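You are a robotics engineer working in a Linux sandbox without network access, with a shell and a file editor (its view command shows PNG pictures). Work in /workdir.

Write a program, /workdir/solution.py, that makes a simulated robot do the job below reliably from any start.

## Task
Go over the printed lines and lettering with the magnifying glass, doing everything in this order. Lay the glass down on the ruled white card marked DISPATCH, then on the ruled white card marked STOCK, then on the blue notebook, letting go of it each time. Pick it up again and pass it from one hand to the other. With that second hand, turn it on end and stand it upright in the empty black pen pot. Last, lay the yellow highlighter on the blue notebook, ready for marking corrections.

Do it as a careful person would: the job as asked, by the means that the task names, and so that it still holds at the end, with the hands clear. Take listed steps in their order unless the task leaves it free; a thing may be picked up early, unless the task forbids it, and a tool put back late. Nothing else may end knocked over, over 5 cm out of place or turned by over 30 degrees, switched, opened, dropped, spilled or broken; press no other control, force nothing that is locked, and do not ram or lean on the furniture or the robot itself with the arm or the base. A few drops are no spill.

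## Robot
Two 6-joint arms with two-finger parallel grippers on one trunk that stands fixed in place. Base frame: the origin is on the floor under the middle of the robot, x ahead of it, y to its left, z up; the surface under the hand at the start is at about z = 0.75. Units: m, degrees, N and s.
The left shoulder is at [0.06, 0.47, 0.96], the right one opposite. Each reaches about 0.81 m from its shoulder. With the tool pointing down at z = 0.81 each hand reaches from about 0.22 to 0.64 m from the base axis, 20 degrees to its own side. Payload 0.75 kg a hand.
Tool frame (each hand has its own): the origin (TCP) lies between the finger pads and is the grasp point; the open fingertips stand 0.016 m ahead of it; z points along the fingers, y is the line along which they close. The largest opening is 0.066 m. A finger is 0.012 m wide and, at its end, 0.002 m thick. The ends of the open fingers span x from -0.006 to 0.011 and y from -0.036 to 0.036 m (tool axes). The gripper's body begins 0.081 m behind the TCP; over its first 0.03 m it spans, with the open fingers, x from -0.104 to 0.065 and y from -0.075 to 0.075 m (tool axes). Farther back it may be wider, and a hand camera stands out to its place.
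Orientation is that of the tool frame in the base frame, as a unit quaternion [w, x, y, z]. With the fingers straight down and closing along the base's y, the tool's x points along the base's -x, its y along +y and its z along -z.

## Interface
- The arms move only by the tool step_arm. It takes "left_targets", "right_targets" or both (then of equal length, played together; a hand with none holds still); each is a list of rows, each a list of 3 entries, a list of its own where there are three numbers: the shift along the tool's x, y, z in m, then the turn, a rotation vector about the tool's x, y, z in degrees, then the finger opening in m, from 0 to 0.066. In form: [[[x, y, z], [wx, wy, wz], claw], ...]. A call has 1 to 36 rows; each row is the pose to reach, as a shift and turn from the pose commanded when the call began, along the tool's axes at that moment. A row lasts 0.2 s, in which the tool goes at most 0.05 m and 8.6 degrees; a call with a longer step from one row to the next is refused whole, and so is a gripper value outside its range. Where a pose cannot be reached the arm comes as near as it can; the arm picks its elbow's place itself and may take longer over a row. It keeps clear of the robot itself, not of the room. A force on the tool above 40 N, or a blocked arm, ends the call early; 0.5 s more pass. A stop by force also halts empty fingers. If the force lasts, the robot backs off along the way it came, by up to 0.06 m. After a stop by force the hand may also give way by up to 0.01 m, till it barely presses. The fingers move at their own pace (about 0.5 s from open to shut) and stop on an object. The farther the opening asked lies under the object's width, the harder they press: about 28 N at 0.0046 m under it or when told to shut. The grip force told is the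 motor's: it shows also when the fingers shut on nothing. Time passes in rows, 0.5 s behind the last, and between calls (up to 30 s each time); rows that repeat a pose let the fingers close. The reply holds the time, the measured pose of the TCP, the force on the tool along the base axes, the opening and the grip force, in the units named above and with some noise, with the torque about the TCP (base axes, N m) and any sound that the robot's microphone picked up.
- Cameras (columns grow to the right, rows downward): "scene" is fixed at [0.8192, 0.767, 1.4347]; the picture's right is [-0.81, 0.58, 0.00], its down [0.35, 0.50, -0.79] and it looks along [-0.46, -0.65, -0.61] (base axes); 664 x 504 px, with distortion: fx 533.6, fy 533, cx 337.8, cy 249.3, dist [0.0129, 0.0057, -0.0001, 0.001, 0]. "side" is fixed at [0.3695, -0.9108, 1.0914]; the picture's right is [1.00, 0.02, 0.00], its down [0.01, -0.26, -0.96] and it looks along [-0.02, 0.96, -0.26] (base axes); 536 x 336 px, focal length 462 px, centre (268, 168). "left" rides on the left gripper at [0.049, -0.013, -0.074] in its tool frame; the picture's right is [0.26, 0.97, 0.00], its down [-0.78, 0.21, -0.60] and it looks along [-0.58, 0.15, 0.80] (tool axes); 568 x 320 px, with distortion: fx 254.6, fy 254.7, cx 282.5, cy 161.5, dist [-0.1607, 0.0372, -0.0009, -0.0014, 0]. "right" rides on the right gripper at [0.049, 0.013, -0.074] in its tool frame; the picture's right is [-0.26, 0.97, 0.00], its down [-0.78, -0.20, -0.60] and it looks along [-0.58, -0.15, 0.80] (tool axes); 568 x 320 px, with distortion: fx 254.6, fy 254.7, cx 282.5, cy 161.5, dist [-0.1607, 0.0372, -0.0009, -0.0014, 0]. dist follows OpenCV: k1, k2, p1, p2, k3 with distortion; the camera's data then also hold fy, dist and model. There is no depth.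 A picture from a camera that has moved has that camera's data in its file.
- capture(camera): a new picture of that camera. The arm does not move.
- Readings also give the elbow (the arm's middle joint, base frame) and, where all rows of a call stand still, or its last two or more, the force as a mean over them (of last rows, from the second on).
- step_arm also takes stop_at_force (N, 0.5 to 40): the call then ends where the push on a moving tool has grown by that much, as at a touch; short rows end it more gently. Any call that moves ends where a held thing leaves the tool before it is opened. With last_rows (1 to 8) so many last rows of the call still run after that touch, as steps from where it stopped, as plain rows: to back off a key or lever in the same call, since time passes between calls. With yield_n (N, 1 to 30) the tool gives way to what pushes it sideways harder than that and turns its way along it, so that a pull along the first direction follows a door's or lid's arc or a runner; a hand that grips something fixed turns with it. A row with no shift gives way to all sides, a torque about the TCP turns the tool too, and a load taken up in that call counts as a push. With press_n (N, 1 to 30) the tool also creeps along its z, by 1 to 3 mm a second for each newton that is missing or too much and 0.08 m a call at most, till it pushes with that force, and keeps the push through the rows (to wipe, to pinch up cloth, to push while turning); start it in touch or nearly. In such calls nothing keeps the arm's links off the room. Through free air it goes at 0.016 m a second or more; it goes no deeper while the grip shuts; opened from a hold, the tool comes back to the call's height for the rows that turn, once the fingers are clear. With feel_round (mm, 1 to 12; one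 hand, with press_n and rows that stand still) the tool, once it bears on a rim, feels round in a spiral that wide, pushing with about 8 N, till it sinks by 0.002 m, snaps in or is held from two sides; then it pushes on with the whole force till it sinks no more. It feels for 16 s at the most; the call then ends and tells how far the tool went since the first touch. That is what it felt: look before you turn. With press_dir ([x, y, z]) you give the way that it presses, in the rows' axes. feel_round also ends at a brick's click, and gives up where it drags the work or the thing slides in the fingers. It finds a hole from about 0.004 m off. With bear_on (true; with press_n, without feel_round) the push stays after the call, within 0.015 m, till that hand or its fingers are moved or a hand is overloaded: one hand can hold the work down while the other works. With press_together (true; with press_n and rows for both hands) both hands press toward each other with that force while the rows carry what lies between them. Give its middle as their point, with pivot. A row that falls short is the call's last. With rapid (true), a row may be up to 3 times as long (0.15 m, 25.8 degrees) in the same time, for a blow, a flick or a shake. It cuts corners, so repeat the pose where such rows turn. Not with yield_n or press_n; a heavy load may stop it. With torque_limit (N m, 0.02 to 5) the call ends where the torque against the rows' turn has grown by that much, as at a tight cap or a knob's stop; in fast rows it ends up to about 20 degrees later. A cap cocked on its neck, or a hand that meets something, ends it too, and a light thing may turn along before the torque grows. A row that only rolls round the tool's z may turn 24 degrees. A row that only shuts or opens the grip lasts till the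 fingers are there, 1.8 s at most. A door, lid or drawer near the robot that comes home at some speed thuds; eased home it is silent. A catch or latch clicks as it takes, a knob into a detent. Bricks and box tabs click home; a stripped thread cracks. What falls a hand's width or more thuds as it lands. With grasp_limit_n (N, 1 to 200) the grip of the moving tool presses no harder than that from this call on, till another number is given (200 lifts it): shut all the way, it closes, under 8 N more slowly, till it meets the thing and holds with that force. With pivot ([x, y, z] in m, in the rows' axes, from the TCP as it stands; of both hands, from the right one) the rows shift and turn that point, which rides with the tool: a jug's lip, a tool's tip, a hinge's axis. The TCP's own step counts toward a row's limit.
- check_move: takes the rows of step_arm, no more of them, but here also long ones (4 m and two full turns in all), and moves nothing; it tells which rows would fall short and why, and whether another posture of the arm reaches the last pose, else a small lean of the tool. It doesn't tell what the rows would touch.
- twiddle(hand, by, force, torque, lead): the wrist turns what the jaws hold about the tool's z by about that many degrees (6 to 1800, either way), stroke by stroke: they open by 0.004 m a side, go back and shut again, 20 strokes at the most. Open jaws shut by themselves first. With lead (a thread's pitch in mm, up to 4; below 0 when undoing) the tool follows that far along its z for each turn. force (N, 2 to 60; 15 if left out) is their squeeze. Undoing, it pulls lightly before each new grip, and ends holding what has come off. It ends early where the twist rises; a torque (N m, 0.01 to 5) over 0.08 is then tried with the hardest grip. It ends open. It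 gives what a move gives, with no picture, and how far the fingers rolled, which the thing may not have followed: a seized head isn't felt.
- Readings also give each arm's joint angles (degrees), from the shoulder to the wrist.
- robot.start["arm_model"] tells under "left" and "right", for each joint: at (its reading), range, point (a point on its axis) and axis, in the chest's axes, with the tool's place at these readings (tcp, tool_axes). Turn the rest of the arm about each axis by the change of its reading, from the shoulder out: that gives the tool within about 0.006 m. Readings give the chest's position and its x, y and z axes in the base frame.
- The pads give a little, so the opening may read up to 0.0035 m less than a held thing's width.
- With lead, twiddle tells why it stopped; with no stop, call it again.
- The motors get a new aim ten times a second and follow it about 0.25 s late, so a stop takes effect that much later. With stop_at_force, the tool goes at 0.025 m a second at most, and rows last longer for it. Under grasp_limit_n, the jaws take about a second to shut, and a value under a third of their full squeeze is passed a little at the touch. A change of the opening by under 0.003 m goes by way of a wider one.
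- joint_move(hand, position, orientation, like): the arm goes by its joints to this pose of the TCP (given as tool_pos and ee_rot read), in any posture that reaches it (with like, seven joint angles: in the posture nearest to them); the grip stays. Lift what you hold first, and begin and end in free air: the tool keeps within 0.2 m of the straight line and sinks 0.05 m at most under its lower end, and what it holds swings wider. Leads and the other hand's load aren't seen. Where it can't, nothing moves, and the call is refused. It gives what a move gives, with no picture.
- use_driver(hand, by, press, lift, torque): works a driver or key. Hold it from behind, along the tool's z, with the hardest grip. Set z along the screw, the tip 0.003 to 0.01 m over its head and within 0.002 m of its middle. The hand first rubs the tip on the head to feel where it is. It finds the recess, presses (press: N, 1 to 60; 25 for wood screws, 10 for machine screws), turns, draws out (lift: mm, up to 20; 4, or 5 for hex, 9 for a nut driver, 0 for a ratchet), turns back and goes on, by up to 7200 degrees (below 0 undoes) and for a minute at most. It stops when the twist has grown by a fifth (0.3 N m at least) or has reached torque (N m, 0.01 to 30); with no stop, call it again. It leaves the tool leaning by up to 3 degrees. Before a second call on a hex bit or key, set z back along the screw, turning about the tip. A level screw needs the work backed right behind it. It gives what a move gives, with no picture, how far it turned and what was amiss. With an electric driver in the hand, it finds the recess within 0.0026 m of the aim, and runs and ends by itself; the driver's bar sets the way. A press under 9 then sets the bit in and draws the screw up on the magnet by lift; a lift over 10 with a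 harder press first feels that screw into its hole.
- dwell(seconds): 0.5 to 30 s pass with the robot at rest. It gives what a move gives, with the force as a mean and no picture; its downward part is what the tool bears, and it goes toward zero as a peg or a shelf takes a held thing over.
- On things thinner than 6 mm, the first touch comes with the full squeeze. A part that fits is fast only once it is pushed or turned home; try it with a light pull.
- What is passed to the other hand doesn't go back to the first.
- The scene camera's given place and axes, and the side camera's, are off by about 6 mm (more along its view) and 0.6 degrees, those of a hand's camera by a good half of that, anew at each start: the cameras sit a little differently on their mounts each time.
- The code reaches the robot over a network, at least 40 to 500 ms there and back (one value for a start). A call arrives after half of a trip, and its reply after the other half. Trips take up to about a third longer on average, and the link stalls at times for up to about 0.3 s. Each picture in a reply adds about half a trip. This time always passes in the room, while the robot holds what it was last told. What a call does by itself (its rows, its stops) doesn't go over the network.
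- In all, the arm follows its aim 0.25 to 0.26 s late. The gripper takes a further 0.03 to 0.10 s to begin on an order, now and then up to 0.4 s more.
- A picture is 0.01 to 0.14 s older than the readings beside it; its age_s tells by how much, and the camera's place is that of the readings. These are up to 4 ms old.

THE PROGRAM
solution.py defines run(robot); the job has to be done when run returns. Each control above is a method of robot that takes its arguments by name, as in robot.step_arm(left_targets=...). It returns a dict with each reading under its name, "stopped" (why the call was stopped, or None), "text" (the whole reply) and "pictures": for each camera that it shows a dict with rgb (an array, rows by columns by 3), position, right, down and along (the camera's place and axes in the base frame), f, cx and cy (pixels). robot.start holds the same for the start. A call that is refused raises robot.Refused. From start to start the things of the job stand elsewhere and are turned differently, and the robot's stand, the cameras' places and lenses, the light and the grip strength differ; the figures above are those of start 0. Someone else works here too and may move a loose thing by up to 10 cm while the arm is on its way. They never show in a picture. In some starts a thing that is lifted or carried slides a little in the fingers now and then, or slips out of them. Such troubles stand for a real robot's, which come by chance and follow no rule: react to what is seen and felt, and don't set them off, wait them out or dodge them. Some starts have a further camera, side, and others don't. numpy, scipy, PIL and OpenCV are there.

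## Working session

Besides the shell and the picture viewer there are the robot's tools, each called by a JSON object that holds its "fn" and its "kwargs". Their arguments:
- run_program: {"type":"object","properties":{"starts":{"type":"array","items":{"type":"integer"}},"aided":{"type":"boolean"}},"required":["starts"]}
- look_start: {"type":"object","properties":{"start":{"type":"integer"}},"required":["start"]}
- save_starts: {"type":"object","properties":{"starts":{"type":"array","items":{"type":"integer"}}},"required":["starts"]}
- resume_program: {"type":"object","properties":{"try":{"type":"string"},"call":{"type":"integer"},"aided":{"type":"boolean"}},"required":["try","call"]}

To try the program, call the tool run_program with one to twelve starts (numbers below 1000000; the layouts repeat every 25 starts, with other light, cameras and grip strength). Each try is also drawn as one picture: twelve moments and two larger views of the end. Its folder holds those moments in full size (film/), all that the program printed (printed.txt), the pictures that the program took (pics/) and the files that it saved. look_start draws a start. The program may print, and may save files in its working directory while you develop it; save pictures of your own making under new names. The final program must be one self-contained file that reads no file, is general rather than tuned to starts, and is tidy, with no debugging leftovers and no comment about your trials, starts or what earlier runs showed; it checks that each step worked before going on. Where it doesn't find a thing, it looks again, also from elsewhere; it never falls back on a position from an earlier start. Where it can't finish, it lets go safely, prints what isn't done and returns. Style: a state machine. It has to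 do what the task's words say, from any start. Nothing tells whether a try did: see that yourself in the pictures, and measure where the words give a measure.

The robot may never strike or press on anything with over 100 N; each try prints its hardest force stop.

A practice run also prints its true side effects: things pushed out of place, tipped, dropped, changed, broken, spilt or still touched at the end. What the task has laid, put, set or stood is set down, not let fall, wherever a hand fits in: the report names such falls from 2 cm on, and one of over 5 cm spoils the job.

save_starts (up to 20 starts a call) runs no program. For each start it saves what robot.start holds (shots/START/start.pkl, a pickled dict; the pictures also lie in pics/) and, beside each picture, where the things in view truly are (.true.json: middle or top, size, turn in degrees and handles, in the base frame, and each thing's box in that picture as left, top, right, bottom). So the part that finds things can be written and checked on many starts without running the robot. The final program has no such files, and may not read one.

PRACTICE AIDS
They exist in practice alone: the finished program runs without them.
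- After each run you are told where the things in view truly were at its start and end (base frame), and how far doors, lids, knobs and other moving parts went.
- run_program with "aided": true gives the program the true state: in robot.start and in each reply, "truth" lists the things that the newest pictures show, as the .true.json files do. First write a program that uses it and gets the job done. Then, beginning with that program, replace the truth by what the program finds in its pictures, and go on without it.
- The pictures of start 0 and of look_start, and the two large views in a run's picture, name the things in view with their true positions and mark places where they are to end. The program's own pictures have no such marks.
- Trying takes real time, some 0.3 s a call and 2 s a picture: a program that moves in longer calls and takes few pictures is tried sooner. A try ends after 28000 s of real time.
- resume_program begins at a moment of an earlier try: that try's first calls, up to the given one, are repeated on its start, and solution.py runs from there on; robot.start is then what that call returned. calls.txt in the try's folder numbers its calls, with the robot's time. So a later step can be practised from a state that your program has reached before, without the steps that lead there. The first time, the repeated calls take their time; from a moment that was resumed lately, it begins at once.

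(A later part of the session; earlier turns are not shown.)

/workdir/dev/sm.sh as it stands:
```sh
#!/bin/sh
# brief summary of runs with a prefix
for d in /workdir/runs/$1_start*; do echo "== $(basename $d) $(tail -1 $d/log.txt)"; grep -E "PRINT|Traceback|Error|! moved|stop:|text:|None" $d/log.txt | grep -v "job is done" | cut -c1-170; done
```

```bash
cd /workdir; cat parts/20_view.py parts/30_calib.py
```

```text
# ---------------------------------------------------------------------------------------------------- pictures

def finger_corners(opening):
    """Corners of a wedge round each finger, in the tool frame."""
    levels = ((0.017, (-0.007, 0.012), (0.0, 0.004)), (-0.03, (-0.017, 0.018), (0.001, 0.03)),
              (-0.055, (-0.022, 0.023), (0.002, 0.05)))
    return [np.array([(x, side * (opening / 2 + y), z) for z, xs, ys in levels for x in xs for y in ys])
            for side in (1, -1)]


def link_corners(a, b, radius):
    cube = grid((-radius, radius), (-radius, radius), (-radius, radius))
    return np.vstack([a + cube, b + cube])


def arm_hulls(arm):
    """Convex lumps that together cover an arm."""
    elbow, wrist, tool = arm.kin.chain(arm.joints)
    parts = finger_corners(arm.opening) + [grid((-0.04, 0.04), (-0.08, 0.08), (-0.125, -0.06)),
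                                           grid((-0.115, -0.03), (-0.03, 0.03), (-0.14, -0.06))]
    return [apply(tool, part) for part in parts] + [
        link_corners(apply(tool, (0, 0, -0.13)), wrist, 0.033), link_corners(wrist, elbow, 0.033),
        link_corners(elbow, arm.kin.shoulder, 0.033)]


SHELF_HULL = grid((-0.15, SHELF_FRONT), (-0.6, 0.6), (0.82, 0.87))


class Sheet:
    """A level raster over part of the desk: rows run along x, columns along y."""

    def __init__(self, bounds, step):
        self.step = step
        self.origin = np.array([bounds[0], bounds[2]])
        self.xy = np.stack(np.meshgrid(np.arange(bounds[0], bounds[1], step), np.arange(bounds[2], bounds[3], step),
                                       indexing="ij"), -1)

    def at(self, z):
        return np.dstack([self.xy, np.broadcast_to(z, self.xy.shape[:2])])

    def read(self, raster, points):
        cells = np.rint((points[..., :2] - self.origin) / self.step).astype(int)
        return raster[np.clip(cells[..., 0], 0, raster.shape[0] - 1), np.clip(cells[..., 1], 0, raster.shape[1] - 1)]

    def stencil(self, radius, yaw=0.0):
        """Coordinates along and across the yaw, for the cells of a square kernel."""
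        n = int(radius / self.step) + 1
        x, y = np.mgrid[-n:n + 1, -n:n + 1] * self.step
        return x * math.cos(yaw) + y * math.sin(yaw), y * math.cos(yaw) - x * math.sin(yaw)


def correlate(raster, kernel):
    return cv2.filter2D(raster.astype(np.float32), -1, kernel.astype(np.float32), borderType=cv2.BORDER_CONSTANT)


def peaks(sheet, score, count, spacing):
    """The cells of the best scores, at least that far from each other."""
    score = score.copy()
    for _ in range(count):
        cell = np.unravel_index(np.argmax(score), score.shape)
        yield cell
        score[np.linalg.norm(sheet.xy - sheet.xy[cell], axis=-1) < spacing] = -np.inf


class View:
    """One picture, with the camera's place and a mask of what the robot itself hides."""

    def __init__(self, camera, picture, arms):
        self.camera = camera
        self.rgb = np.asarray(picture["rgb"], np.float32)
        axes = np.array([picture["right"], picture["down"], picture["along"]], float).T
        self.frame = self.given = squared(pose(axes, picture["position"]))
        self.lens = np.array([[picture["f"], 0, picture["cx"]],
                              [0, picture.get("fy", picture["f"]), picture["cy"]], [0, 0, 1.0]])
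        self.dist = np.array(picture.get("dist", np.zeros(5)), float)
        self.arm = arms.get(camera)
        self.reading = self.arm.reading.copy() if self.arm else None
        self.fingers = []
        if self.arm:
            to_camera = inverse(self.given) @ self.arm.kin.forward(self.reading)
            self.fingers = [apply(to_camera, part) for part in finger_corners(self.arm.opening)]
        self.hulls = [SHELF_HULL] + [hull for arm in arms.values() if arm is not self.arm for hull in arm_hulls(arm)]
        self.clear = None
        self.grains = {}
        self.landmarks, self.unread = set(), []

    def settle(self, frame, mount):
        """Take the calibrated place of the camera, and redraw the mask."""
        self.frame = frame
        hidden = np.zeros(self.rgb.shape[:2], np.uint8)
        for hull in ([apply(inverse(mount), part) for part in self.fingers]
                     + [apply(inverse(frame), hull) for hull in self.hulls]):
            if hull[:, 2].max() < 0.02:
                continue
            flat = (hull[:, :2] / np.maximum(hull[:, 2:], 0.005)).astype(np.float32)
            rim = cv2.convexHull(flat)[:, 0]
            rim = np.concatenate([np.linspace(a, b, 40) for a, b in zip(rim, np.roll(rim, -1, 0))])
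            rim /= np.maximum(1.0, np.linalg.norm(rim, axis=1, keepdims=True) / 2.0)
            cv2.fillPoly(hidden, [self.distort(rim).round().astype(np.int32)], 1)
        hidden[:2] = hidden[-2:] = hidden[:, :2] = hidden[:, -2:] = 1
        self.clear = 1.0 - cv2.dilate(hidden, np.ones((5, 5), np.uint8)).astype(np.float32)
        self.grains = {}

    @property
    def eye(self):
        return self.frame[:3, 3]

    def distort(self, flat):
        x, y = flat[..., 0], flat[..., 1]
        k1, k2, p1, p2, k3 = self.dist
        r2 = x * x + y * y
        gain = 1 + r2 * (k1 + r2 * (k2 + r2 * k3))
        return np.stack([self.lens[0, 0] * (x * gain + 2 * p1 * x * y + p2 * (r2 + 2 * x * x)) + self.lens[0, 2],
                         self.lens[1, 1] * (y * gain + p1 * (r2 + 2 * y * y) + 2 * p2 * x * y) + self.lens[1, 2]], -1)

    def pixels(self, points):
        local = (points - self.eye) @ self.frame[:3, :3]
        return self.distort(np.clip(local[..., :2] / np.maximum(local[..., 2:], 1e-3), -3, 3))

    def rays(self, pixels):
        """Directions in the camera's frame."""
        flat = cv2.undistortPointsIter(np.array(pixels, float).reshape(-1, 1, 2), self.lens, self.dist, None, None,
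                                       (cv2.TERM_CRITERIA_COUNT, 30, 0))[:, 0]
        return np.c_[flat, np.ones(len(flat))]

    def sample(self, image, pixels):
        pixels = pixels.astype(np.float32)
        return cv2.remap(image, pixels[..., 0], pixels[..., 1], cv2.INTER_LINEAR, borderMode=cv2.BORDER_CONSTANT)

    def look(self, image, points):
        """The image's values at a 2-D array of points, and which of them are in plain view."""
        pixels = self.pixels(points)
        return self.sample(image, pixels), self.sample(self.clear, pixels) > 0.99

    def sees(self, points):
        return float(self.look(self.clear, np.reshape(points, (1, -1, 3)))[1].mean())

    def grain(self, blur):
        """The edges' direction as a doubled angle, of length near 1 on any clear edge, beside the mask."""
        level = int(np.clip(round(2 * math.log2(blur / 0.7)), 0, 7))
        if not self.grains:
            image = cv2.GaussianBlur(np.sqrt(self.rgb + 8), (0, 0), 0.8)
            x, y = (cv2.Sobel(image, cv2.CV_32F, *order) for order in ((1, 0), (0, 1)))
            strength = (x * x + y * y).sum(2)
            noise = np.percentile(strength[self.clear > 0], 30) if self.clear.any() else 1.0
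            scale = self.clear / (cv2.dilate(strength, np.ones((3, 3), np.uint8)) + 8 * noise + 0.1)
            self.grains[0] = np.dstack([(x * x - y * y).sum(2) * scale, 2 * (x * y).sum(2) * scale, self.clear])
        if level not in self.grains:
            sigma = 0.7 * 2 ** (level / 2)
            self.grains[level] = cv2.GaussianBlur(self.grains[0], (0, 0), sigma)
            self.grains[level][..., :2] *= math.hypot(1, sigma / 2)
        return self.grains[level]

    def whiteness(self):
        """Near 1 on white card and near 0 on wood, the dark board and coloured things."""
        low = self.rgb.min(2)
        smooth = cv2.GaussianBlur(low, (0, 0), 2)
        nearby = cv2.blur(cv2.dilate(smooth, np.ones((51, 51), np.uint8)), (31, 31))
        return low / np.maximum(nearby, max(0.6 * smooth.max(), 70.0))

    def blueness(self):
        r, _, b = np.moveaxis(self.rgb, 2, 0)
        return np.maximum(b - 1.15 * r, 0) / 50

    def yellowness(self):
        r, g, b = np.moveaxis(self.rgb, 2, 0)
        return (np.minimum(r, 1.15 * g) - b) / (r + 30)


# ---------------------------------------------------------------------------------------------------- flat things

def rectangle_points(frame, size, count=7):
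    return apply(frame, grid(np.linspace(-0.5, 0.5, count) * size[0], np.linspace(-0.5, 0.5, count) * size[1], (0,)))


def match_rectangles(sheet, colour, seen, size, count, border=0.016):
    """Rectangles of that size which have the colour while their surroundings have not: (score, x, y, yaw)."""
    yaws = np.radians(np.arange(0, 180, 7.5))
    scores = []
    for yaw in yaws:
        u, v = sheet.stencil(math.hypot(*size) / 2 + 1.5 * border, yaw)
        outside = np.maximum(np.abs(u) - size[0] / 2, np.abs(v) - size[1] / 2)
        inner, outer = outside < -0.001, (outside > 0.003) & (outside < 0.003 + border)
        scores.append(correlate((colour - 0.3) * seen, inner / inner.sum()) / 0.7
                      - correlate(colour * seen, outer / outer.sum()))
    best, which = np.max(scores, 0), np.argmax(scores, 0)
    return [(float(best[cell]), *sheet.xy[cell], yaws[which[cell]])
            for cell in peaks(sheet, best, count, 0.9 * size[1] + 0.01)]


Edge = namedtuple("Edge", "rays normal half pixel")


def trace_edges(view, image, frame, size, reach, step):
    """The straight stretches of a bright rectangle's outline near the given frame, two points for each side."""
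    image = cv2.GaussianBlur(image, (0, 0), 0.6)
    offsets = np.arange(-reach, reach, 0.0003)
    edges = []
    for normal in np.array([(1.0, 0, 0), (0, 1.0, 0), (-1.0, 0, 0), (0, -1.0, 0)]):
        tangent = np.cross((0, 0, 1), normal)
        half, length = abs(normal[:2] @ size) / 2, abs(tangent[:2] @ size)
        along = np.linspace(-0.43, 0.43, 28) * length
        values, seen = view.look(image, apply(frame, along[:, None, None] * tangent + (half + offsets)[:, None] * normal))
        ends = view.pixels(apply(frame, half * normal + np.array([0 * normal, 0.001 * normal, 0.001 * tangent])))
        (ax, ay), (bx, by) = ends[1] - ends[0], unit(ends[2] - ends[0])
        pixel = 0.001 / max(abs(ax * by - ay * bx), 0.05)
        gap = int(np.clip(1.5 * pixel / 0.0003, 2, len(offsets) // 4))
        drop = (values[:, :-2 * gap] - values[:, 2 * gap:]) * (seen[:, :-2 * gap] & seen[:, 2 * gap:])
        weight = np.maximum(drop - 0.6 * drop.max(1, keepdims=True), 0) + 1e-9
        weight *= np.abs(np.arange(drop.shape[1]) - drop.argmax(1)[:, None]) <= 2 * gap
        across = weight @ offsets[gap:-gap] / weight.sum(1)
        good = (drop.max(1) > step) & (np.abs(across) < reach - 1.5 * gap * 0.0003)
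        along, across = along[good], across[good]
        lines = [np.abs(across - across[i] - slope * (along - along[i])) < max(0.5 * pixel, 0.0003)
                 for i, j in itertools.combinations(range(len(along)), 2) if j - i >= 5
                 for slope in [(across[j] - across[i]) / (along[j] - along[i])] if abs(slope) < 0.16]
        on_line = max(lines, key=np.sum, default=np.zeros(0, bool))
        if on_line.sum() < 10:
            continue
        along, line = along[on_line], np.polyfit(along[on_line], across[on_line], 1)
        at = along.mean() + along.std() * np.array([-1.0, 1.0])
        points = apply(frame, at[:, None] * tangent + (half + np.polyval(line, at))[:, None] * normal)
        edges.append(Edge(view.rays(view.pixels(points)), normal[:2], half, pixel))
    return edges


def cornered(edges):
    """Whether the edges pin a rectangle down in both directions."""
    return any(abs(a.normal @ b.normal) < 0.5 for a, b in itertools.combinations(edges, 2))


def edge_errors(edges, camera, place, z):
    """How many pixels the traced edges lie outside those of a rectangle at place (x, y, yaw)."""
    errors = []
    for edge in edges:
        rays = edge.rays @ camera[:3, :3].T
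        points = camera[:2, 3] + rays[:, :2] * (z - camera[2, 3]) / rays[:, 2:]
        errors.append(((points - place[:2]) @ turn_z(place[2])[:2, :2] @ edge.normal - edge.half) / edge.pixel)
    return np.concatenate(errors)


def read_card(view, frame):
    """'dispatch' or 'stock' by the length of the printed word, or None if it can't be made out."""
    u, v = np.meshgrid(np.arange(-0.058, 0.0585, 0.001), np.arange(-0.034, 0.0345, 0.001), indexing="ij")
    grey, seen = view.look(view.rgb.mean(2), apply(frame, np.dstack([u, v, 0 * u])))
    paper = cv2.blur(cv2.morphologyEx(grey, cv2.MORPH_CLOSE, np.ones((21, 21), np.uint8)), (9, 9))
    ink = 1 - grey / np.maximum(paper, 1)
    bands = [(side * v > 0.013) & (side * v < 0.029) for side in (1, -1)]
    word, blank = sorted(bands, key=lambda band: -ink[band].mean())
    if not seen[word].all() or (seen & (grey < 0.5 * np.median(grey[seen])) & (np.abs(v) < 0.008)).mean() > 0.004:
        return None
    ground = ink[blank & seen].mean() if (blank & seen).any() else 0.03
    middle = ink[word & (np.abs(u) < 0.028)].mean() - ground
    ends = [(ink[word & (np.abs(side * u - 0.0405) < 0.0035)].mean() - ground) / max(middle, 0.01) for side in (1, -1)]
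    if middle < 0.05:
        return None
    return "dispatch" if min(ends) > 0.5 else "stock" if max(ends) < 0.25 else None


# ---------------------------------------------------------------------------------------------------- calibration

class Calibration:
    """A Kalman filter over the joints' offsets, the cameras' mounts and the places of the cards and the notebook.

    For each camera it holds the mount's turn and shift, how far its blur widens bright things, and for a hand's
    camera the offsets of the six joints.
    """

    SIZES = {"dispatch": CARD_SIZE, "stock": CARD_SIZE, "notebook": BOOK_SIZE}
    TOPS = {"dispatch": 0.0003, "stock": 0.0003, "notebook": BOOK_HEIGHT}
    UNKNOWN_PLACE = (0.05, 0.05, 0.3)

    def __init__(self):
        hand = [0.006] * 3 + [0.003] * 3 + [0.3] + [0.012, 0.008, 0.008, 0.045, 0.045, 0.045]
        spreads = {"left": hand, "right": hand, "scene": [0.01] * 3 + [0.008] * 3 + [0.3], "table": [0.002],
                   "jitter": [0.0006] * 3 + [0.0003] * 3, **{name: self.UNKNOWN_PLACE for name in self.SIZES}}
        ends = np.cumsum([len(spread) for spread in spreads.values()])
        self.slots = {name: np.arange(end - len(spread), end) for (name, spread), end in zip(spreads.items(), ends)}
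        self.spreads = spreads
        self.mean = np.zeros(ends[-1])
        self.cov = np.diag(np.concatenate(list(spreads.values())) ** 2)
        self.known = set()

    @property
    def table(self):
        return TABLE + self.mean[self.slots["table"][0]]

    def offsets(self, side):
        return self.mean[self.slots[side][7:]]

    def doubt(self, camera):
        """Roughly how far the camera's idea of a place on the desk may still be off."""
        slots = self.slots[camera]
        angles = np.sqrt(np.diag(self.cov))[slots[10:12] if camera != "scene" else slots[:3]]
        return float(angles.max()) * (0.5 if camera != "scene" else 2.0)

    def frame(self, name):
        return lying(*self.mean[self.slots[name]], self.table + self.TOPS[name]) if name in self.known else None

    def mount(self, camera, state):
        values = state[self.slots[camera]]
        return pose(turn(values[:3]), values[3:6])

    def camera_frame(self, view, state):
        frame = view.given @ self.mount(view.camera, state)
        if view.arm:
            kin, offsets = view.arm.kin, state[self.slots[view.camera][7:]]
            frame = kin.forward(view.reading + offsets) @ inverse(kin.forward(view.reading)) @ frame
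        return frame

    def place(self, view):
        view.settle(self.camera_frame(view, self.mean), self.mount(view.camera, self.mean))

    def forgetting(self, name, value):
        """Mean and covariance with all that was known of one entry thrown away."""
        mean, cov, slots = self.mean.copy(), self.cov.copy(), self.slots[name]
        mean[slots] = value
        cov[slots, :] = cov[:, slots] = 0
        cov[slots, slots] = np.square(self.spreads[name])
        return mean, cov

    def weigh(self, view, name, edges, mean, cov):
        """The filter's update with one rectangle's edges, and how surprising they were."""
        def errors(state):
            camera = self.camera_frame(view, state) @ self.mount("jitter", state)
            z = TABLE + state[self.slots["table"][0]] + self.TOPS[name]
            return edge_errors(edges, camera, state[self.slots[name]], z) - state[self.slots[view.camera][6]]

        active = np.concatenate([self.slots[key] for key in (view.camera, "table", "jitter", name)])
        noise = np.repeat([0.2 ** 2 + ((0.0008 if name == "notebook" else 0.00015) / edge.pixel) ** 2
                           for edge in edges], 2)
        state = mean
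        for _ in range(3):
            now = errors(state)
            slopes = np.zeros((len(now), len(mean)))
            for index in active:
                slopes[:, index] = (errors(state + 1e-5 * (np.arange(len(mean)) == index)) - now) / 1e-5
            surprise = slopes @ (state - mean) - now
            trust = np.linalg.inv(slopes @ cov @ slopes.T + np.diag(noise))
            gain = cov @ slopes.T @ trust
            state = mean + gain @ surprise
        cov = cov - gain @ slopes @ cov
        return state, (cov + cov.T) / 2, float(surprise @ trust @ surprise)

    def loosen(self, name):
        """A thing that is touched may shift a little."""
        if name in self.known:
            self.cov[self.slots[name], self.slots[name]] += np.square((0.005, 0.005, 0.04))

    def absorb(self, view, name, guess, edges):
        """Learn from a sighting, of which one edge may be false; a rectangle that is elsewhere has been moved."""
        options = []
        for kept in [edges] + [edges[:index] + edges[index + 1:] for index in range(len(edges))]:
            penalty = 14 * (len(edges) - len(kept))
            if options and min(option[0] for option in options) < penalty:
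                break
            priors = []
            if name in self.known and cornered(kept):
                priors.append((0, self.mean, self.cov))
            if len(kept) >= 3:
                priors.append((25 * (name in self.known), *self.forgetting(name, guess)))
            for odds, mean, cov in priors:
                mean, cov, surprise = self.weigh(view, name, kept, mean, cov)
                if surprise < (14 if odds or name not in self.known else 32):
                    options.append((surprise + odds + penalty, mean, cov))
        if options:
            _, self.mean, self.cov = min(options, key=lambda option: option[0])
            self.known.add(name)
        return bool(options)

    def learn(self, view):
        """Find the cards and the notebook in a picture, learn from them, and note in the view which were seen."""
        self.mean, self.cov = self.forgetting("jitter", 0)
        self.place(view)
        sheet = Sheet(DESK, 0.004)
        images = {"stock": view.whiteness(), "notebook": view.blueness()}
        found = []
        for kind, low, high, count in (("stock", 0.55, 0.8, 4), ("notebook", 0.15, 0.45, 1)):
            z = self.table + self.TOPS[kind]
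            colour, seen = view.look(np.clip((images[kind] - low) / (high - low), 0, 1), sheet.at(z))
            found += [(score, kind, lying(x, y, yaw, z))
                      for score, x, y, yaw in match_rectangles(sheet, colour, seen, self.SIZES[kind], count) if score > 0.25]
        found += [(0.0, name if name == "notebook" else "stock", self.frame(name)) for name in sorted(self.known)]
        for score, kind, frame in sorted(found, key=lambda item: -item[0]):
            frame, edges = self.outline(view, images[kind], frame, kind)
            name = kind if kind == "notebook" else self.which_card(view, frame, edges)
            if name is None and score and cornered(edges):
                view.unread.append((score, frame))
            if name is None or name in view.landmarks or not cornered(edges):
                continue
            if name in self.known and abs(wrapped(yaw_of(frame) - yaw_of(self.frame(name)))) > math.pi / 2:
                frame = frame @ pose(turn_z(math.pi))
                edges = [edge._replace(normal=-edge.normal) for edge in edges]
            if self.absorb(view, name, (*frame[:2, 3], yaw_of(frame)), edges):
                view.landmarks.add(name)
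        self.place(view)

    def outline(self, view, image, frame, kind):
        """Shift a roughly matched rectangle onto its edges."""
        place, z = np.array([*frame[:2, 3], yaw_of(frame)]), frame[2, 3]
        edges = []
        for reach in (0.02, 0.011):
            edges = trace_edges(view, image, lying(*place, z), np.array(self.SIZES[kind]), reach, 0.17)
            if not edges:
                break
            now = edge_errors(edges, view.frame, place, z)
            slopes = np.array([edge_errors(edges, view.frame, place + nudge, z) - now for nudge in 1e-5 * np.eye(3)]).T / 1e-5
            place = place - np.linalg.solve(slopes.T @ slopes + np.diag([1e3, 1e3, 10.0]), slopes.T @ now)
        return lying(*place, z), edges

    def which_card(self, view, frame, edges):
        """By its place if a card was known to lie there, else by its lettering."""
        distance, nearest = min(((apart(frame, self.frame(name)), name) for name in ("dispatch", "stock")
                                 if name in self.known), default=(1.0, None))
        if distance < 0.012 + 2 * self.doubt(view.camera):
            return nearest
        return read_card(view, frame) if len(edges) >= 3 else None
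```

{"fn": "run_program", "kwargs": {"starts": [9,10,16,17,19,20], "aided": true}}

```text
start 9: the program ran to its end; ended at 438 s after 214 calls; force stops 0; side effects: none; picture: runs/017_start9/film.png
truly, at the start (base frame, m): magnifying glass middle [0.342, 0.046, 0.759], turned 1.0 degrees; dispatch card middle [0.608, 0.189, 0.75], turned -123.0 degrees; index card middle [0.343, 0.328, 0.75], turned 42.0 degrees; notebook middle [0.312, -0.095, 0.756], turned -89.0 degrees; pen pot middle [0.49, 0.389, 0.799], turned -118.0 degrees; highlighter middle [0.295, -0.31, 0.758], turned -33.0 degrees; letter scale tare button middle [0.529, -0.07, 0.769], slid to -0.0 (shut 0.0, open 0.002); letter scale middle [0.615, -0.015, 0.759], turned -90.0 degrees
truly, at the end (base frame, m): magnifying glass middle [0.47, 0.403, 0.841], turned 140.0 degrees; dispatch card middle [0.61, 0.193, 0.75], turned -124.0 degrees; index card middle [0.342, 0.329, 0.75], turned 42.0 degrees; notebook middle [0.312, -0.095, 0.756], turned -88.0 degrees; pen pot middle [0.489, 0.39, 0.799], turned -118.0 degrees; highlighter middle [0.311, -0.098, 0.771], turned 0.0 degrees
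truly, parts that move: letter scale tare button slides from 0 (shut) to 2 (open) mm: -0 at the start, -0 to -0 on the way, -0 at the end
The job is done.

start 10: the program ran to its end; ended at 392 s after 206 calls; force stops 0; side effects: none; picture: runs/017_start10/film.png
truly, at the start (base frame, m): magnifying glass middle [0.341, 0.181, 0.759], turned -101.0 degrees; dispatch card middle [0.498, 0.188, 0.75], turned 9.0 degrees; index card middle [0.267, 0.371, 0.75], turned -96.0 degrees; notebook middle [0.34, -0.07, 0.756], turned -90.0 degrees; pen pot middle [0.506, 0.359, 0.799], turned -113.0 degrees; highlighter middle [0.34, -0.244, 0.758], turned -140.0 degrees; letter scale tare button middle [0.479, -0.02, 0.769], slid to -0.0 (shut 0.0, open 0.002); letter scale middle [0.565, 0.035, 0.759], turned -90.0 degrees; strip of staples middle [0.647, 0.223, 0.753], turned -90.0 degrees; strip of staples middle [0.661, 0.223, 0.753], turned -90.0 degrees; open staple box middle [0.655, 0.21, 0.755], turned -90.0 degrees; strip of staples middle [0.652, 0.196, 0.753], turned -90.0 degrees
truly, at the end (base frame, m): magnifying glass middle [0.519, 0.338, 0.841], turned -40.0 degrees; dispatch card middle [0.498, 0.188, 0.75], turned 9.0 degrees; index card middle [0.267, 0.371, 0.75], turned -96.0 degrees; notebook middle [0.34, -0.07, 0.756], turned -90.0 degrees; pen pot middle [0.506, 0.359, 0.799], turned -113.0 degrees; highlighter middle [0.337, -0.076, 0.771], turned -165.0 degrees
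truly, parts that move: letter scale tare button slides from 0 (shut) to 2 (open) mm: -0 at the start, -0 to -0 on the way, -0 at the end
The job is done.

start 16: the program ran to its end; ended at 426 s after 226 calls; force stops 0; side effects: none; picture: runs/017_start16/film.png
truly, at the start (base frame, m): magnifying glass middle [0.437, 0.078, 0.759], turned 103.0 degrees; dispatch card middle [0.59, 0.159, 0.75], turned 163.0 degrees; index card middle [0.32, 0.068, 0.75], turned -102.0 degrees; notebook middle [0.419, -0.17, 0.756], turned -107.0 degrees; pen pot middle [0.536, 0.353, 0.799], turned 56.0 degrees; highlighter middle [0.392, -0.359, 0.758], turned -152.0 degrees; letter scale tare button middle [0.579, -0.12, 0.769], slid to -0.0 (shut 0.0, open 0.002); letter scale middle [0.665, -0.065, 0.759], turned -90.0 degrees
truly, at the end (base frame, m): magnifying glass middle [0.544, 0.311, 0.842], turned 144.0 degrees; dispatch card middle [0.59, 0.16, 0.75], turned 163.0 degrees; index card middle [0.32, 0.068, 0.75], turned -101.0 degrees; notebook middle [0.419, -0.17, 0.756], turned -107.0 degrees; pen pot middle [0.566, 0.301, 0.799], turned 61.0 degrees; highlighter middle [0.415, -0.172, 0.771], turned 165.0 degrees
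truly, parts that move: letter scale tare button slides from 0 (shut) to 2 (open) mm: -0 at the start, -0 to -0 on the way, -0 at the end
Setback: the glass slipped out of the left hand
The job is done.

start 17: the program ran to its end; ended at 418 s after 229 calls; force stops 0; side effects: none; picture: runs/017_start17/film.png
truly, at the start (base frame, m): magnifying glass middle [0.302, 0.041, 0.759], turned 179.0 degrees; dispatch card middle [0.611, 0.199, 0.75], turned -82.0 degrees; index card middle [0.325, 0.229, 0.75], turned 162.0 degrees; notebook middle [0.368, -0.137, 0.756], turned -75.0 degrees; pen pot middle [0.508, 0.363, 0.799], turned 0.0 degrees; highlighter middle [0.395, -0.317, 0.758], turned -62.0 degrees; letter scale tare button middle [0.529, -0.07, 0.769], slid to -0.0 (shut 0.0, open 0.002); letter scale middle [0.615, -0.015, 0.759], turned -90.0 degrees
truly, at the end (base frame, m): magnifying glass middle [0.519, 0.341, 0.842], turned -63.0 degrees; dispatch card middle [0.611, 0.199, 0.75], turned -82.0 degrees; index card middle [0.325, 0.226, 0.75], turned 162.0 degrees; notebook middle [0.367, -0.135, 0.756], turned -75.0 degrees; pen pot middle [0.508, 0.363, 0.799], turned -1.0 degrees; highlighter middle [0.371, -0.14, 0.771], turned 0.0 degrees
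truly, parts that move: letter scale tare button slides from 0 (shut) to 2 (open) mm: -0 at the start, -0 to -0 on the way, -0 at the end
Setback: the glass is no longer seen where it was
The job is done.

start 19: the program ran to its end; ended at 595 s after 340 calls; force stops 0; side effects: none; picture: runs/017_start19/film.png
truly, at the start (base frame, m): magnifying glass middle [0.32, 0.153, 0.759], turned -3.0 degrees; dispatch card middle [0.507, 0.225, 0.75], turned -172.0 degrees; index card middle [0.277, 0.356, 0.75], turned -86.0 degrees; notebook middle [0.369, -0.095, 0.756], turned -100.0 degrees; pen pot middle [0.555, 0.457, 0.799], turned -61.0 degrees; highlighter middle [0.337, -0.278, 0.758], turned 168.0 degrees; letter scale tare button middle [0.529, -0.02, 0.769], slid to -0.0 (shut 0.0, open 0.002); letter scale middle [0.615, 0.035, 0.759], turned -90.0 degrees
truly, at the end (base frame, m): magnifying glass middle [0.532, 0.468, 0.842], turned 137.0 degrees; dispatch card middle [0.506, 0.226, 0.75], turned -172.0 degrees; index card middle [0.277, 0.356, 0.75], turned -86.0 degrees; notebook middle [0.373, -0.092, 0.756], turned -100.0 degrees; pen pot middle [0.554, 0.459, 0.799], turned -60.0 degrees; highlighter middle [0.326, -0.173, 0.758], turned 170.0 degrees
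truly, parts that move: letter scale tare button slides from 0 (shut) to 2 (open) mm: -0 at the start, -0 to -0 on the way, -0 at the end; second socket switch turns from -7 (shut) to 7 (open) degrees: 7 at the start, 7 to 7 on the way, 7 at the end; socket switch turns from -7 (shut) to 7 (open) degrees: -7 at the start, -7 to -7 on the way, -7 at the end
Setback: the right hand closed to 0.000 m, which is not the marker
Setback: the right hand closed to 0.000 m, which is not the marker
Setback: the right hand closed to 0.000 m, which is not the marker
Setback: the right hand closed to 0.000 m, which is not the marker
Setback: the right hand closed to 0.000 m, which is not the marker
Setback: the right hand closed to 0.000 m, which is not the marker
Setback: the right hand closed to 0.000 m, which is not the marker
Setback: the right hand closed to 0.000 m, which is not the marker
Setback: the right arm did not get there: it fell short
Setback: the right hand closed to 0.000 m, which is not the marker
Not done: laying the highlighter on the notebook.

start 20: the program ran to its end; ended at 395 s after 208 calls; force stops 0; side effects: none; picture: runs/017_start20/film.png
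truly, at the start (base frame, m): magnifying glass middle [0.365, 0.116, 0.759], turned -87.0 degrees; dispatch card middle [0.45, 0.19, 0.75], turned -90.0 degrees; index card middle [0.291, 0.351, 0.75], turned 103.0 degrees; notebook middle [0.34, -0.12, 0.756], turned -90.0 degrees; pen pot middle [0.496, 0.4, 0.799], turned 112.0 degrees; highlighter middle [0.28, -0.232, 0.758], turned 169.0 degrees; letter scale tare button middle [0.479, -0.07, 0.769], slid to -0.0 (shut 0.0, open 0.002); letter scale middle [0.565, -0.015, 0.759], turned -90.0 degrees
truly, at the end (base frame, m): magnifying glass middle [0.476, 0.415, 0.841], turned 130.0 degrees; dispatch card middle [0.453, 0.19, 0.75], turned -91.0 degrees; index card middle [0.291, 0.351, 0.75], turned 103.0 degrees; notebook middle [0.339, -0.12, 0.756], turned -90.0 degrees; pen pot middle [0.496, 0.401, 0.799], turned 112.0 degrees; highlighter middle [0.336, -0.124, 0.771], turned -180.0 degrees
truly, parts that move: letter scale tare button slides from 0 (shut) to 2 (open) mm: -0 at the start, -0 to -0 on the way, -0 at the end
The job is done.
```

```bash
cd /workdir; sh dev/sm.sh 017; echo; awk '/done=4/{p=1} p' runs/017_start19/log.txt | cut -c1-230 | head -70
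```

```text
== 017_start10 end call 206 t 391.8 cpu 118
   find pot None err None ([0.506, 0.359, 0.799], 0)
   find marker None err None ([0.337, -0.076, 0.771], 0)
== 017_start16 end call 226 t 425.7 cpu 130
   stop: 72 stopped in row 5 (left hand): the held thing left the tool; the commanded pose is now the measured one
PRINT Setback: the glass slipped out of the left hand
   ! moved pen pot [0.536, 0.353, 0.799] 56.0 -> [0.568, 0.3, 0.799] 62.0
== 017_start17 end call 229 t 417.5 cpu 120
   find pot None err None ([0.508, 0.363, 0.799], 0)
PRINT Setback: the glass is no longer seen where it was
   find pot None err None ([0.508, 0.363, 0.799], 0)
== 017_start19 end call 340 t 595.2 cpu 149
   find pot None err None ([0.555, 0.457, 0.799], 0)
PRINT Setback: the right hand closed to 0.000 m, which is not the marker
   ! moved highlighter [0.337, -0.278, 0.758] 168.0 -> [0.326, -0.182, 0.758] 167.0
PRINT Setback: the right hand closed to 0.000 m, which is not the marker
   stop: 206 stopped in row 1 (right hand): the held thing left the tool; the commanded pose is now the measured one
   stop: 220 stopped in row 6 (right hand): the held thing left the tool; the commanded pose is now the measured one
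PRINT Setback: the right hand closed to 0.000 m, which is not the marker
   stop: 236 stopped in row 6 (right hand): the held thing left the tool; the commanded pose is now the measured one
PRINT Setback: the right hand closed to 0.000 m, which is not the marker
   stop: 252 stopped in row 6 (right hand): the held thing left the tool; the commanded pose is now the measured one
PRINT Setback: the right hand closed to 0.000 m, which is not the marker
PRINT Setback: the right hand closed to 0.000 m, which is not the marker
   ! moved highlighter [0.326, -0.18, 0.758] 170.0 -> [0.324, -0.186, 0.758] 170.0
   stop: 287 stopped in row 6 (right hand): the held thing left the tool; the commanded pose is now the measured one
PRINT Setback: the right hand closed to 0.000 m, which is not the marker
   ! moved highlighter [0.324, -0.186, 0.758] 170.0 -> [0.326, -0.178, 0.758] 170.0
   stop: 304 stopped in row 6 (right hand): the held thing left the tool; the commanded pose is now the measured one
PRINT Setback: the right hand closed to 0.000 m, which is not the marker
PRINT Setback: the right arm did not get there: it fell short
   ! moved notebook [0.37, -0.096, 0.756] -100.0 -> [0.374, -0.092, 0.756] -100.0
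   stop: 337 stopped in row 6 (right hand): the held thing left the tool; the commanded pose is now the measured one
PRINT Setback: the right hand closed to 0.000 m, which is not the marker
PRINT Not done: laying the highlighter on the notebook.
== 017_start20 end call 208 t 394.8 cpu 123
== 017_start9 end call 214 t 437.7 cpu 135
   find pot None err None ([0.49, 0.389, 0.799], 0)
   ! moved dispatch card [0.608, 0.189, 0.75] -123.0 -> [0.61, 0.194, 0.75] -124.0
   find marker None err None ([0.311, -0.098, 0.771], 0)

locate done=4 call=176 t=335 cpu=102
   look 40 right 
   find marker [ 335.3 -281.8  757.4] err [-1.7 -3.8 -0.6 -0.5] 
choose_grip done=4 call=178 t=341 cpu=104
   grip right [  -0.    0. -100.] -1 ['notebook']
grasp done=4 call=178 t=341 cpu=104
   look 41 right 
   find marker [ 340.6 -284.   756.8] err [ 3.6 -6.  -1.2 -0.5] 
   lower right 67.5/6 50.7/3 37.4/6 21.9/6 3.4/6 -0.0/7 err [-2.  -0.8 -0. ] 0.4 q [ 35  22 124  -1  33  48]
   claw right 0.0501 -> 0.0003
PRINT Setback: the right hand closed to 0.000 m, which is not the marker
recover done=4 call=188 t=358 cpu=106
locate done=4 call=192 t=364 cpu=106
   ! moved highlighter [0.337, -0.278, 0.758] 168.0 -> [0.326, -0.182, 0.758] 167.0
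   look 42 right n
   find marker [ 327.8 -185.7  756.6] err [ 1.8 -3.7 -1.4  0. ] ([0.326, -0.182, 0.758], 72)
choose_grip done=4 call=194 t=366 cpu=109
   grip right [  -0.    0. -100.] -1 ['notebook']
grasp done=4 call=194 t=366 cpu=109
   look 43 right 
   find marker [ 330.3 -187.6  756.8] err [ 4.3 -5.6 -1.2  0. ] ([0.326, -0.182, 0.758], 72)
   lower right 57.6/7 42.3/6 26.4/6 12.8/15 12.2/11 11.8/35 12.2/14 err [ 2.9  3.2 12.2] 1.0 q [ 47  27 111   0  40  61]
   claw right 0.0498 -> 0.0
PRINT Setback: the right hand closed to 0.000 m, which is not the marker
recover done=4 call=205 t=385 cpu=111
   stop: 206 stopped in row 1 (right hand): the held thing left the tool; the commanded pose is now the measured one
locate done=4 call=208 t=389 cpu=111
   look 44 right n
   find marker [ 328.5 -184.8  757.9] err [ 2.5 -2.8 -0.1 -0. ] ([0.326, -0.182, 0.758], 90)
choose_grip done=4 call=210 t=392 cpu=113
   grip right [  -0.    0. -100.] -1 ['notebook']
grasp done=4 call=210 t=392 cpu=113
   look 45 right 
   find marker [ 331.8 -186.7  756.3] err [ 5.8 -4.7 -1.7  0. ] ([0.326, -0.182, 0.758], 90)
   lower right 71.8/6 56.0/7 40.3/6 24.2/6 14.3/21 14.5/2 err [ 0.8  0.  14.5] 0.3 q [ 47  27 111   0  41  58]
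   stop: 220 stopped in row 6 (right hand): the held thing left the tool; the commanded pose is now the measured one
   claw right 0.0497 -> 0.0
PRINT Setback: the right hand closed to 0.000 m, which is not the marker
recover done=4 call=220 t=409 cpu=115
locate done=4 call=223 t=414 cpu=115
   look 46 right n
   find marker [ 328.5 -185.9  758.5] err [ 2.5 -1.9  0.5 -0.2] ([0.326, -0.184, 0.758], 90)
choose_grip done=4 call=225 t=415 cpu=118
   grip right [  -0.    0. -100.] -1 ['notebook']
grasp done=4 call=225 t=415 cpu=118
   look 47 right 
   find marker [ 331.8 -187.8  756.7] err [ 5.8 -3.8 -1.3 -0.1] ([0.326, -0.184, 0.758], 90)
   lower right 77.1/2 62.6/6 46.4/5 30.0/6 14.3/6 13.6/24 13.9/3 err [ 1.9  1.  13.9] 0.7 q [ 47  27 111   0  40  57]
   stop: 236 stopped in row 6 (right hand): the held thing left the tool; the commanded pose is now the measured one
   claw right 0.0499 -> 0.0
PRINT Setback: the right hand closed to 0.000 m, which is not the marker
recover done=4 call=236 t=433 cpu=120
locate done=4 call=239 t=438 cpu=120
   look 48 right n
   find marker [ 328.9 -185.1  756.8] err [ 2.9 -3.1 -1.2 -0. ] ([0.326, -0.182, 0.758], 90)
choose_grip done=4 call=241 t=440 cpu=122
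   grip right [  -0.    0. -100.] -1 ['notebook']
grasp done=4 call=241 t=440 cpu=122
   look 49 right n
   find marker [ 331.2 -185.6  757. ] err [ 5.2 -3.6 -1.  -0.2] ([0.326, -0.182, 0.758], 90)
   lower right 82.5/4 68.3/6 53.3/6 36.7/5 19.8/6 12.1/23 12.3/4 err [ 2.2  0.7 12.3] 0.6 q [ 47  27 111  -1  40  58]
   stop: 252 stopped in row 6 (right hand): the held thing left the tool; the commanded pose is now the measured one
   claw right 0.0498 -> 0.0
PRINT Setback: the right hand closed to 0.000 m, which is not the marker
recover done=4 call=252 t=459 cpu=124
locate done=4 call=255 t=463 cpu=124
   look 50 right n
   find marker [ 330.2 -183.2  757.2] err [ 4.2 -3.2 -0.8 -0.1] ([0.326, -0.18, 0.758], 90)
choose_grip done=4 call=257 t=465 cpu=127
   grip right [  -0.    0. -100.] -1 ['notebook']
```

View /workdir/runs/017_start19/film.png

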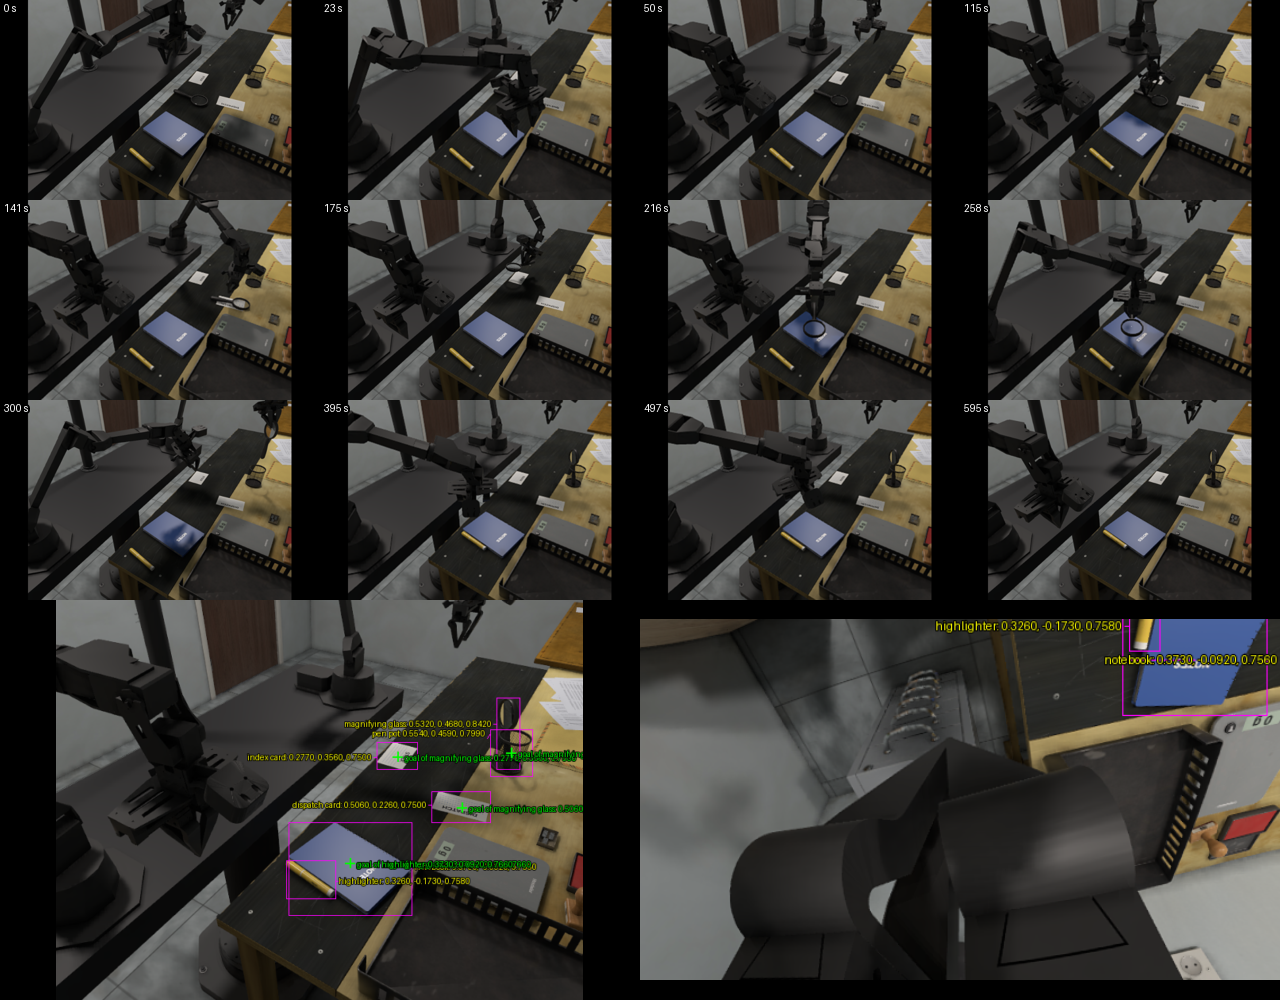

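```bash
cd /workdir; for n in 196 198 199 200 201 202 203 204 216 217 218 219 233 234 235; do grep "^$n " runs/017_start19/texts.txt | sed -e 's/left_[a-z_ ]*: \[[^]]*\]//g' -e 's/left_[a-z_]*: [0-9.-]*//g' | grep -o "^[0-9]* \|right_tool_pos[^|]*\|right_ee_rot[^|]*\|right_contact[^|]*\|right_torque[^|]*" | tr '\n' ' '; echo; done; grep -n -B6 -A8 "fell short" runs/017_start19/log.txt | cut -c1-200; awk '$1>=312 && $1<=322' runs/017_start19/trace.txt | cut -c1-260
```

```text
196  right_tool_pos: [0.3284, -0.1783, 0.8348]  right_ee_rot: [0.009, 0.122, 0.992, 0.009]  right_contact_force: [-7.4, -9.4, 2.4]  right_torque: [-0.23, 0.34, -0.07]  
198  right_tool_pos: [0.3314, -0.1789, 0.8225]  right_ee_rot: [0.013, 0.11, 0.994, 0.012]  right_contact_force: [1.9, 2.4, 6.7]  right_torque: [-0.28, 0.31, -0.07]  
199  right_tool_pos: [0.3289, -0.1825, 0.8072]  right_ee_rot: [0.01, 0.111, 0.994, 0.008]  right_contact_force: [1.3, 2.9, 6.1]  right_torque: [-0.3, 0.33, 0.01]  
200  right_tool_pos: [0.3278, -0.1836, 0.7914]  right_ee_rot: [0.008, 0.117, 0.993, 0.005]  right_contact_force: [2.8, 2.2, 6.0]  right_torque: [-0.35, 0.33, 0.04]  
201  right_tool_pos: [0.3271, -0.1831, 0.7778]  right_ee_rot: [0.007, 0.117, 0.993, 0.004]  right_contact_force: [-8.1, -9.1, 14.8]  right_torque: [-0.17, 0.31, 0.02]  
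202  right_tool_pos: [0.3309, -0.1787, 0.7774]  right_ee_rot: [0.016, 0.112, 0.993, 0.015]  right_contact_force: [-0.2, -1.0, 11.4]  right_torque: [-0.34, 0.33, 0.02]  
203  right_tool_pos: [0.3317, -0.1779, 0.777]  right_ee_rot: [0.016, 0.112, 0.993, 0.018]  right_contact_force: [-6.1, -9.1, 35.0]  right_torque: [0.5, 0.16, 0.23]  
204  right_tool_pos: [0.3311, -0.1789, 0.7774]  right_ee_rot: [0.013, 0.116, 0.993, 0.015]  right_contact_force: [-4.8, -6.6, 14.0]  right_torque: [0.68, -0.37, 0.04]  
216  right_tool_pos: [0.3298, -0.1822, 0.8034]  right_ee_rot: [0.007, 0.089, 0.996, 0.003]  right_contact_force: [1.6, 1.7, 6.0]  right_torque: [-0.3, 0.3, 0.01]  
217  right_tool_pos: [0.3305, -0.1807, 0.7875]  right_ee_rot: [0.01, 0.09, 0.996, 0.009]  right_contact_force: [1.8, 2.7, 6.3]  right_torque: [-0.37, 0.25, 0.03]  
218  right_tool_pos: [0.3299, -0.1814, 0.7777]  right_ee_rot: [0.01, 0.09, 0.996, 0.01]  right_contact_force: [-1.6, -2.8, 20.9]  right_torque: [-0.12, 0.38, 0.12]  
219  right_tool_pos: [0.3296, -0.1818, 0.7779]  right_ee_rot: [0.01, 0.089, 0.996, 0.009]  right_contact_force: [4.0, 2.1, 2.5]  right_torque: [0.56, -0.28, -0.05]  
233  right_tool_pos: [0.3305, -0.1818, 0.7781]  right_ee_rot: [0.01, 0.09, 0.996, 0.01]  right_contact_force: [1.8, 3.5, 5.9]  right_torque: [-0.36, 0.21, 0.06]  
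234  right_tool_pos: [0.3308, -0.1813, 0.7774]  right_ee_rot: [0.011, 0.089, 0.996, 0.012]  right_contact_force: [-2.2, -2.6, 23.8]  right_torque: [-0.03, 0.44, 0.14]  
235  right_tool_pos: [0.3305, -0.1818, 0.7777]  right_ee_rot: [0.01, 0.09, 0.996, 0.012]  right_contact_force: [2.6, 3.1, 3.3]  right_torque: [0.57, -0.34, -0.06]  
219-   find marker [ 330.7 -179.1  757.8] err [ 3.7 -3.1 -0.2 -0.3] ([0.327, -0.176, 0.758], 75)
220-choose_grip done=4 call=309 t=546 cpu=142
221-   grip right [  -0.    0. -100.] -1 ['notebook']
222-grasp done=4 call=309 t=546 cpu=142
223-   look 57 right n
224-   find marker [ 332.4 -179.7  756.2] err [ 5.4 -3.7 -1.8 -0.5] ([0.327, -0.176, 0.758], 75)
225:PRINT Setback: the right arm did not get there: it fell short
226-recover done=4 call=320 t=564 cpu=144
227-locate done=4 call=324 t=570 cpu=144
228-   ! moved notebook [0.37, -0.096, 0.756] -100.0 -> [0.374, -0.092, 0.756] -100.0
229-   look 58 right n
230-   find marker [ 320.7 -176.4  759.2] err [-6.3 -0.4  1.2 -0.6] ([0.327, -0.176, 0.758], 72)
231-choose_grip done=4 call=327 t=573 cpu=147
232-   grip right [  -0.    0. -100.] -1 ['notebook']
233-grasp done=4 call=327 t=573 cpu=147
313 right 5 cmd [ 313.3 -191.9  819.9] lag [-17.3 -17.1 -49.3] [-6.4  4.7  0.3] q [ 47.7  16.6 106.   -0.6  56.   58.3] qc [ 0.6  6.1  1.9 -0.9 -0.2  0.9] w 0.0498
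314 right 3 cmd [ 312.7 -191.9  804. ] lag [-19.7 -19.5 -52.1] [-6.3  4.7  0. ] q [ 47.8  18.5 106.   -0.6  54.2  58.5] qc [ 0.6  6.3  2.3 -0.9 -0.7  1.2] w 0.0498
315 right 3 cmd [ 310.2 -194.3  788.2] lag [-20.8 -20.6 -50.3] [-6.3  5.   0.4] q [ 47.9  20.1 107.6  -0.8  51.   59.2] qc [ 0.5  6.3  2.  -0.7 -0.4  0.8] w 0.0498
316 right 3 cmd [ 309.  -195.4  772.2] lag [-21.1 -22.2 -51.5] [-6.   5.   0.5] q [ 48.   22.  107.9  -0.8  49.   59.2] qc [ 0.3  6.5  2.2 -0.5 -0.8  0.3] w 0.0498
317 right 3 cmd [ 308.6 -197.1  756.4] lag [-22.3 -25.8 -52.2] [-6.   4.9  0.1] q [ 48.   24.  108.2  -0.5  46.5  58.5] qc [ 0.   6.5  2.5 -0.5 -1.2  0.5] w 0.0498
318 right 3 cmd [ 307.3 -200.7  740.5] lag [-23.3 -27.5 -51.5] [-6.3  4.8  0.1] q [ 47.7  25.8 109.3  -0.1  43.3  58.3] qc [ 0.2  6.6  2.2 -1.1 -0.8  0.9] w 0.0498
319 right 3 cmd [ 306.1 -202.4  724.6] lag [-23.7 -28.  -53.2] [-6.3  4.6 -0. ] q [ 47.7  27.8 109.4  -0.1  41.7  58.2] qc [ 0.2  7.   2.1 -1.4 -1.4  1.5] w 0.0495
320 right 2 cmd [ 305.8 -203.   717.2] lag [-24.9 -30.  -60.4] [-6.4  4.7 -0.2] q [ 47.9  27.9 109.4  -0.7  41.3  58.8] qc [ 0.1  7.9  2.2 -1.2 -2.3  1.3] w 0.0485
```

```bash
cd /workdir; grep -n -B12 -A25 "moved pen pot" runs/017_start16/log.txt | cut -c1-220; grep -n -B8 -A12 "no longer seen" runs/017_start17/log.txt | cut -c1-200
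```

```text
84-   look 27 right n
85-   find glass [ 423.7 -168.1  774. ] err [ 0.7  1.9  2.  -0.2] 
86-choose_grip done=3 call=134 t=282 cpu=104
87-   grip right [   0.    0. -100.] 1 []
88-grasp done=3 call=134 t=282 cpu=104
89-   look 28 right n
90-   find glass [ 423.3 -167.2  772.7] err [ 0.3  2.8  0.7 -0.3] 
91-   lower right 52.9/4 37.3/6 20.8/6 4.8/4 0.9/5 err [ 1.4 -0.3  0.9] 0.4 q [41 37 89 -3 54 40]
92-   claw right 0.0501 -> 0.0167
93-present done=3 call=145 t=301 cpu=105
94-   look 29 scene 
95-take done=3 call=151 t=312 cpu=106
96:   ! moved pen pot [0.536, 0.353, 0.799] 56.0 -> [0.568, 0.3, 0.799] 62.0
97-   look 30 left 
98-   look 31 right 
99-   held prior tip [ 0.2 -1.6 -2.2] ring [-0.9 -0.9 -2.3] tilt 2 | fit tip [-1.1 -0.9 -3.2] ring [-0.  -1.6 -1. ] tilt 2 w 0.0167
100-   claw left 0.066 -> 0.0123
101-   claw right 0.0167 -> 0.0229
102-turn_on_end done=3 call=161 t=326 cpu=108
103-   look 32 scene dn
104-   find pot [568.9 301.9 753.7] err [0.9 1.9 3.7 0. ] 
105-aim done=3 call=165 t=339 cpu=110
106-   look 33 left 
107-   look 34 right 
108-   look 35 scene 
109-   find pot [570.  300.2 749. ] err [ 2.   0.2 -1.   0. ] 
110-   held prior tip [-2.5 -2.7 -2.1] ring [ 1.8  0.1 -2. ] tilt 92 | fit tip [ 0.9  2.1 -4.2] ring [ 0.4  1.9 -4.2] tilt 92 w 0.0123
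111-stand done=3 call=168 t=339 cpu=112
112-   lower left 108.4/5 96.5/5 87.7/4 78.4/6 61.7/6 46.8/6 29.2/6 13.7/7 5.6/6 -0.1/4 err [-0.2  0.9 -0.1] 0.3 q [  11   18   94 -143  -39  124]
113-   look 36 left 
114-   look 37 right 
115-   look 38 scene 
116-   find pot [569.1 300.7 749. ] err [ 1.1  0.7 -1.   0. ] 
117-   held prior tip [3.9 2.8 0.2] ring [3.3 2.6 0.1] tilt 91 | fit tip [-0.4  1.5 -4.1] ring [ 1.4  0.6 -4. ] tilt 91 w 0.0123
118-   lower left 24.6/6 8.2/6 7.6/10 7.7/13 7.8/5 err [0.3 0.6 7.8] 0.7 q [  11   20   98 -139  -35  119]
119-   claw left 0.0124 -> 0.0183
120-check_stood done=3 call=190 t=369 cpu=115
121-   look 39 left 
53-check_laid done=1 call=86 t=194 cpu=78
54-   look 21 left ns
55-   find glass [330.  229.8 761. ] err [-1.   0.8  2.  -0.7] 
56-choose_grip done=2 call=88 t=196 cpu=81
57-   grip left [ 58.8   0.  -80.9] 1 ['notebook']
58-grasp done=2 call=88 t=196 cpu=81
59-   look 22 left s
60-   find glass [264.  282.3 759.6] err [-67.   53.3   0.6 106.9] 
61:PRINT Setback: the glass is no longer seen where it was
62-recover done=2 call=91 t=202 cpu=83
63-locate done=2 call=94 t=209 cpu=83
64-   look 23 left ns
65-   find glass [328.9 230.5 763.4] err [-2.1  1.5  4.4 -0.4] 
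66-choose_grip done=2 call=96 t=211 cpu=85
67-   grip left [ 58.8   0.  -80.9] 1 ['notebook']
68-grasp done=2 call=96 t=211 cpu=86
69-   look 24 left s
70-   find glass [333.  227.1 762.3] err [ 2.  -1.9  3.3 -4. ] 
71-   lower left 54.6/3 41.1/4 25.4/6 9.9/5 4.3/5 -0.8/4 err [-1.3 -0.2 -0.8] 0.2 q [  30   44   88   20   81 -158]
72-   claw left 0.0497 -> 0.0177
73-carry done=2 call=108 t=230 cpu=88
```

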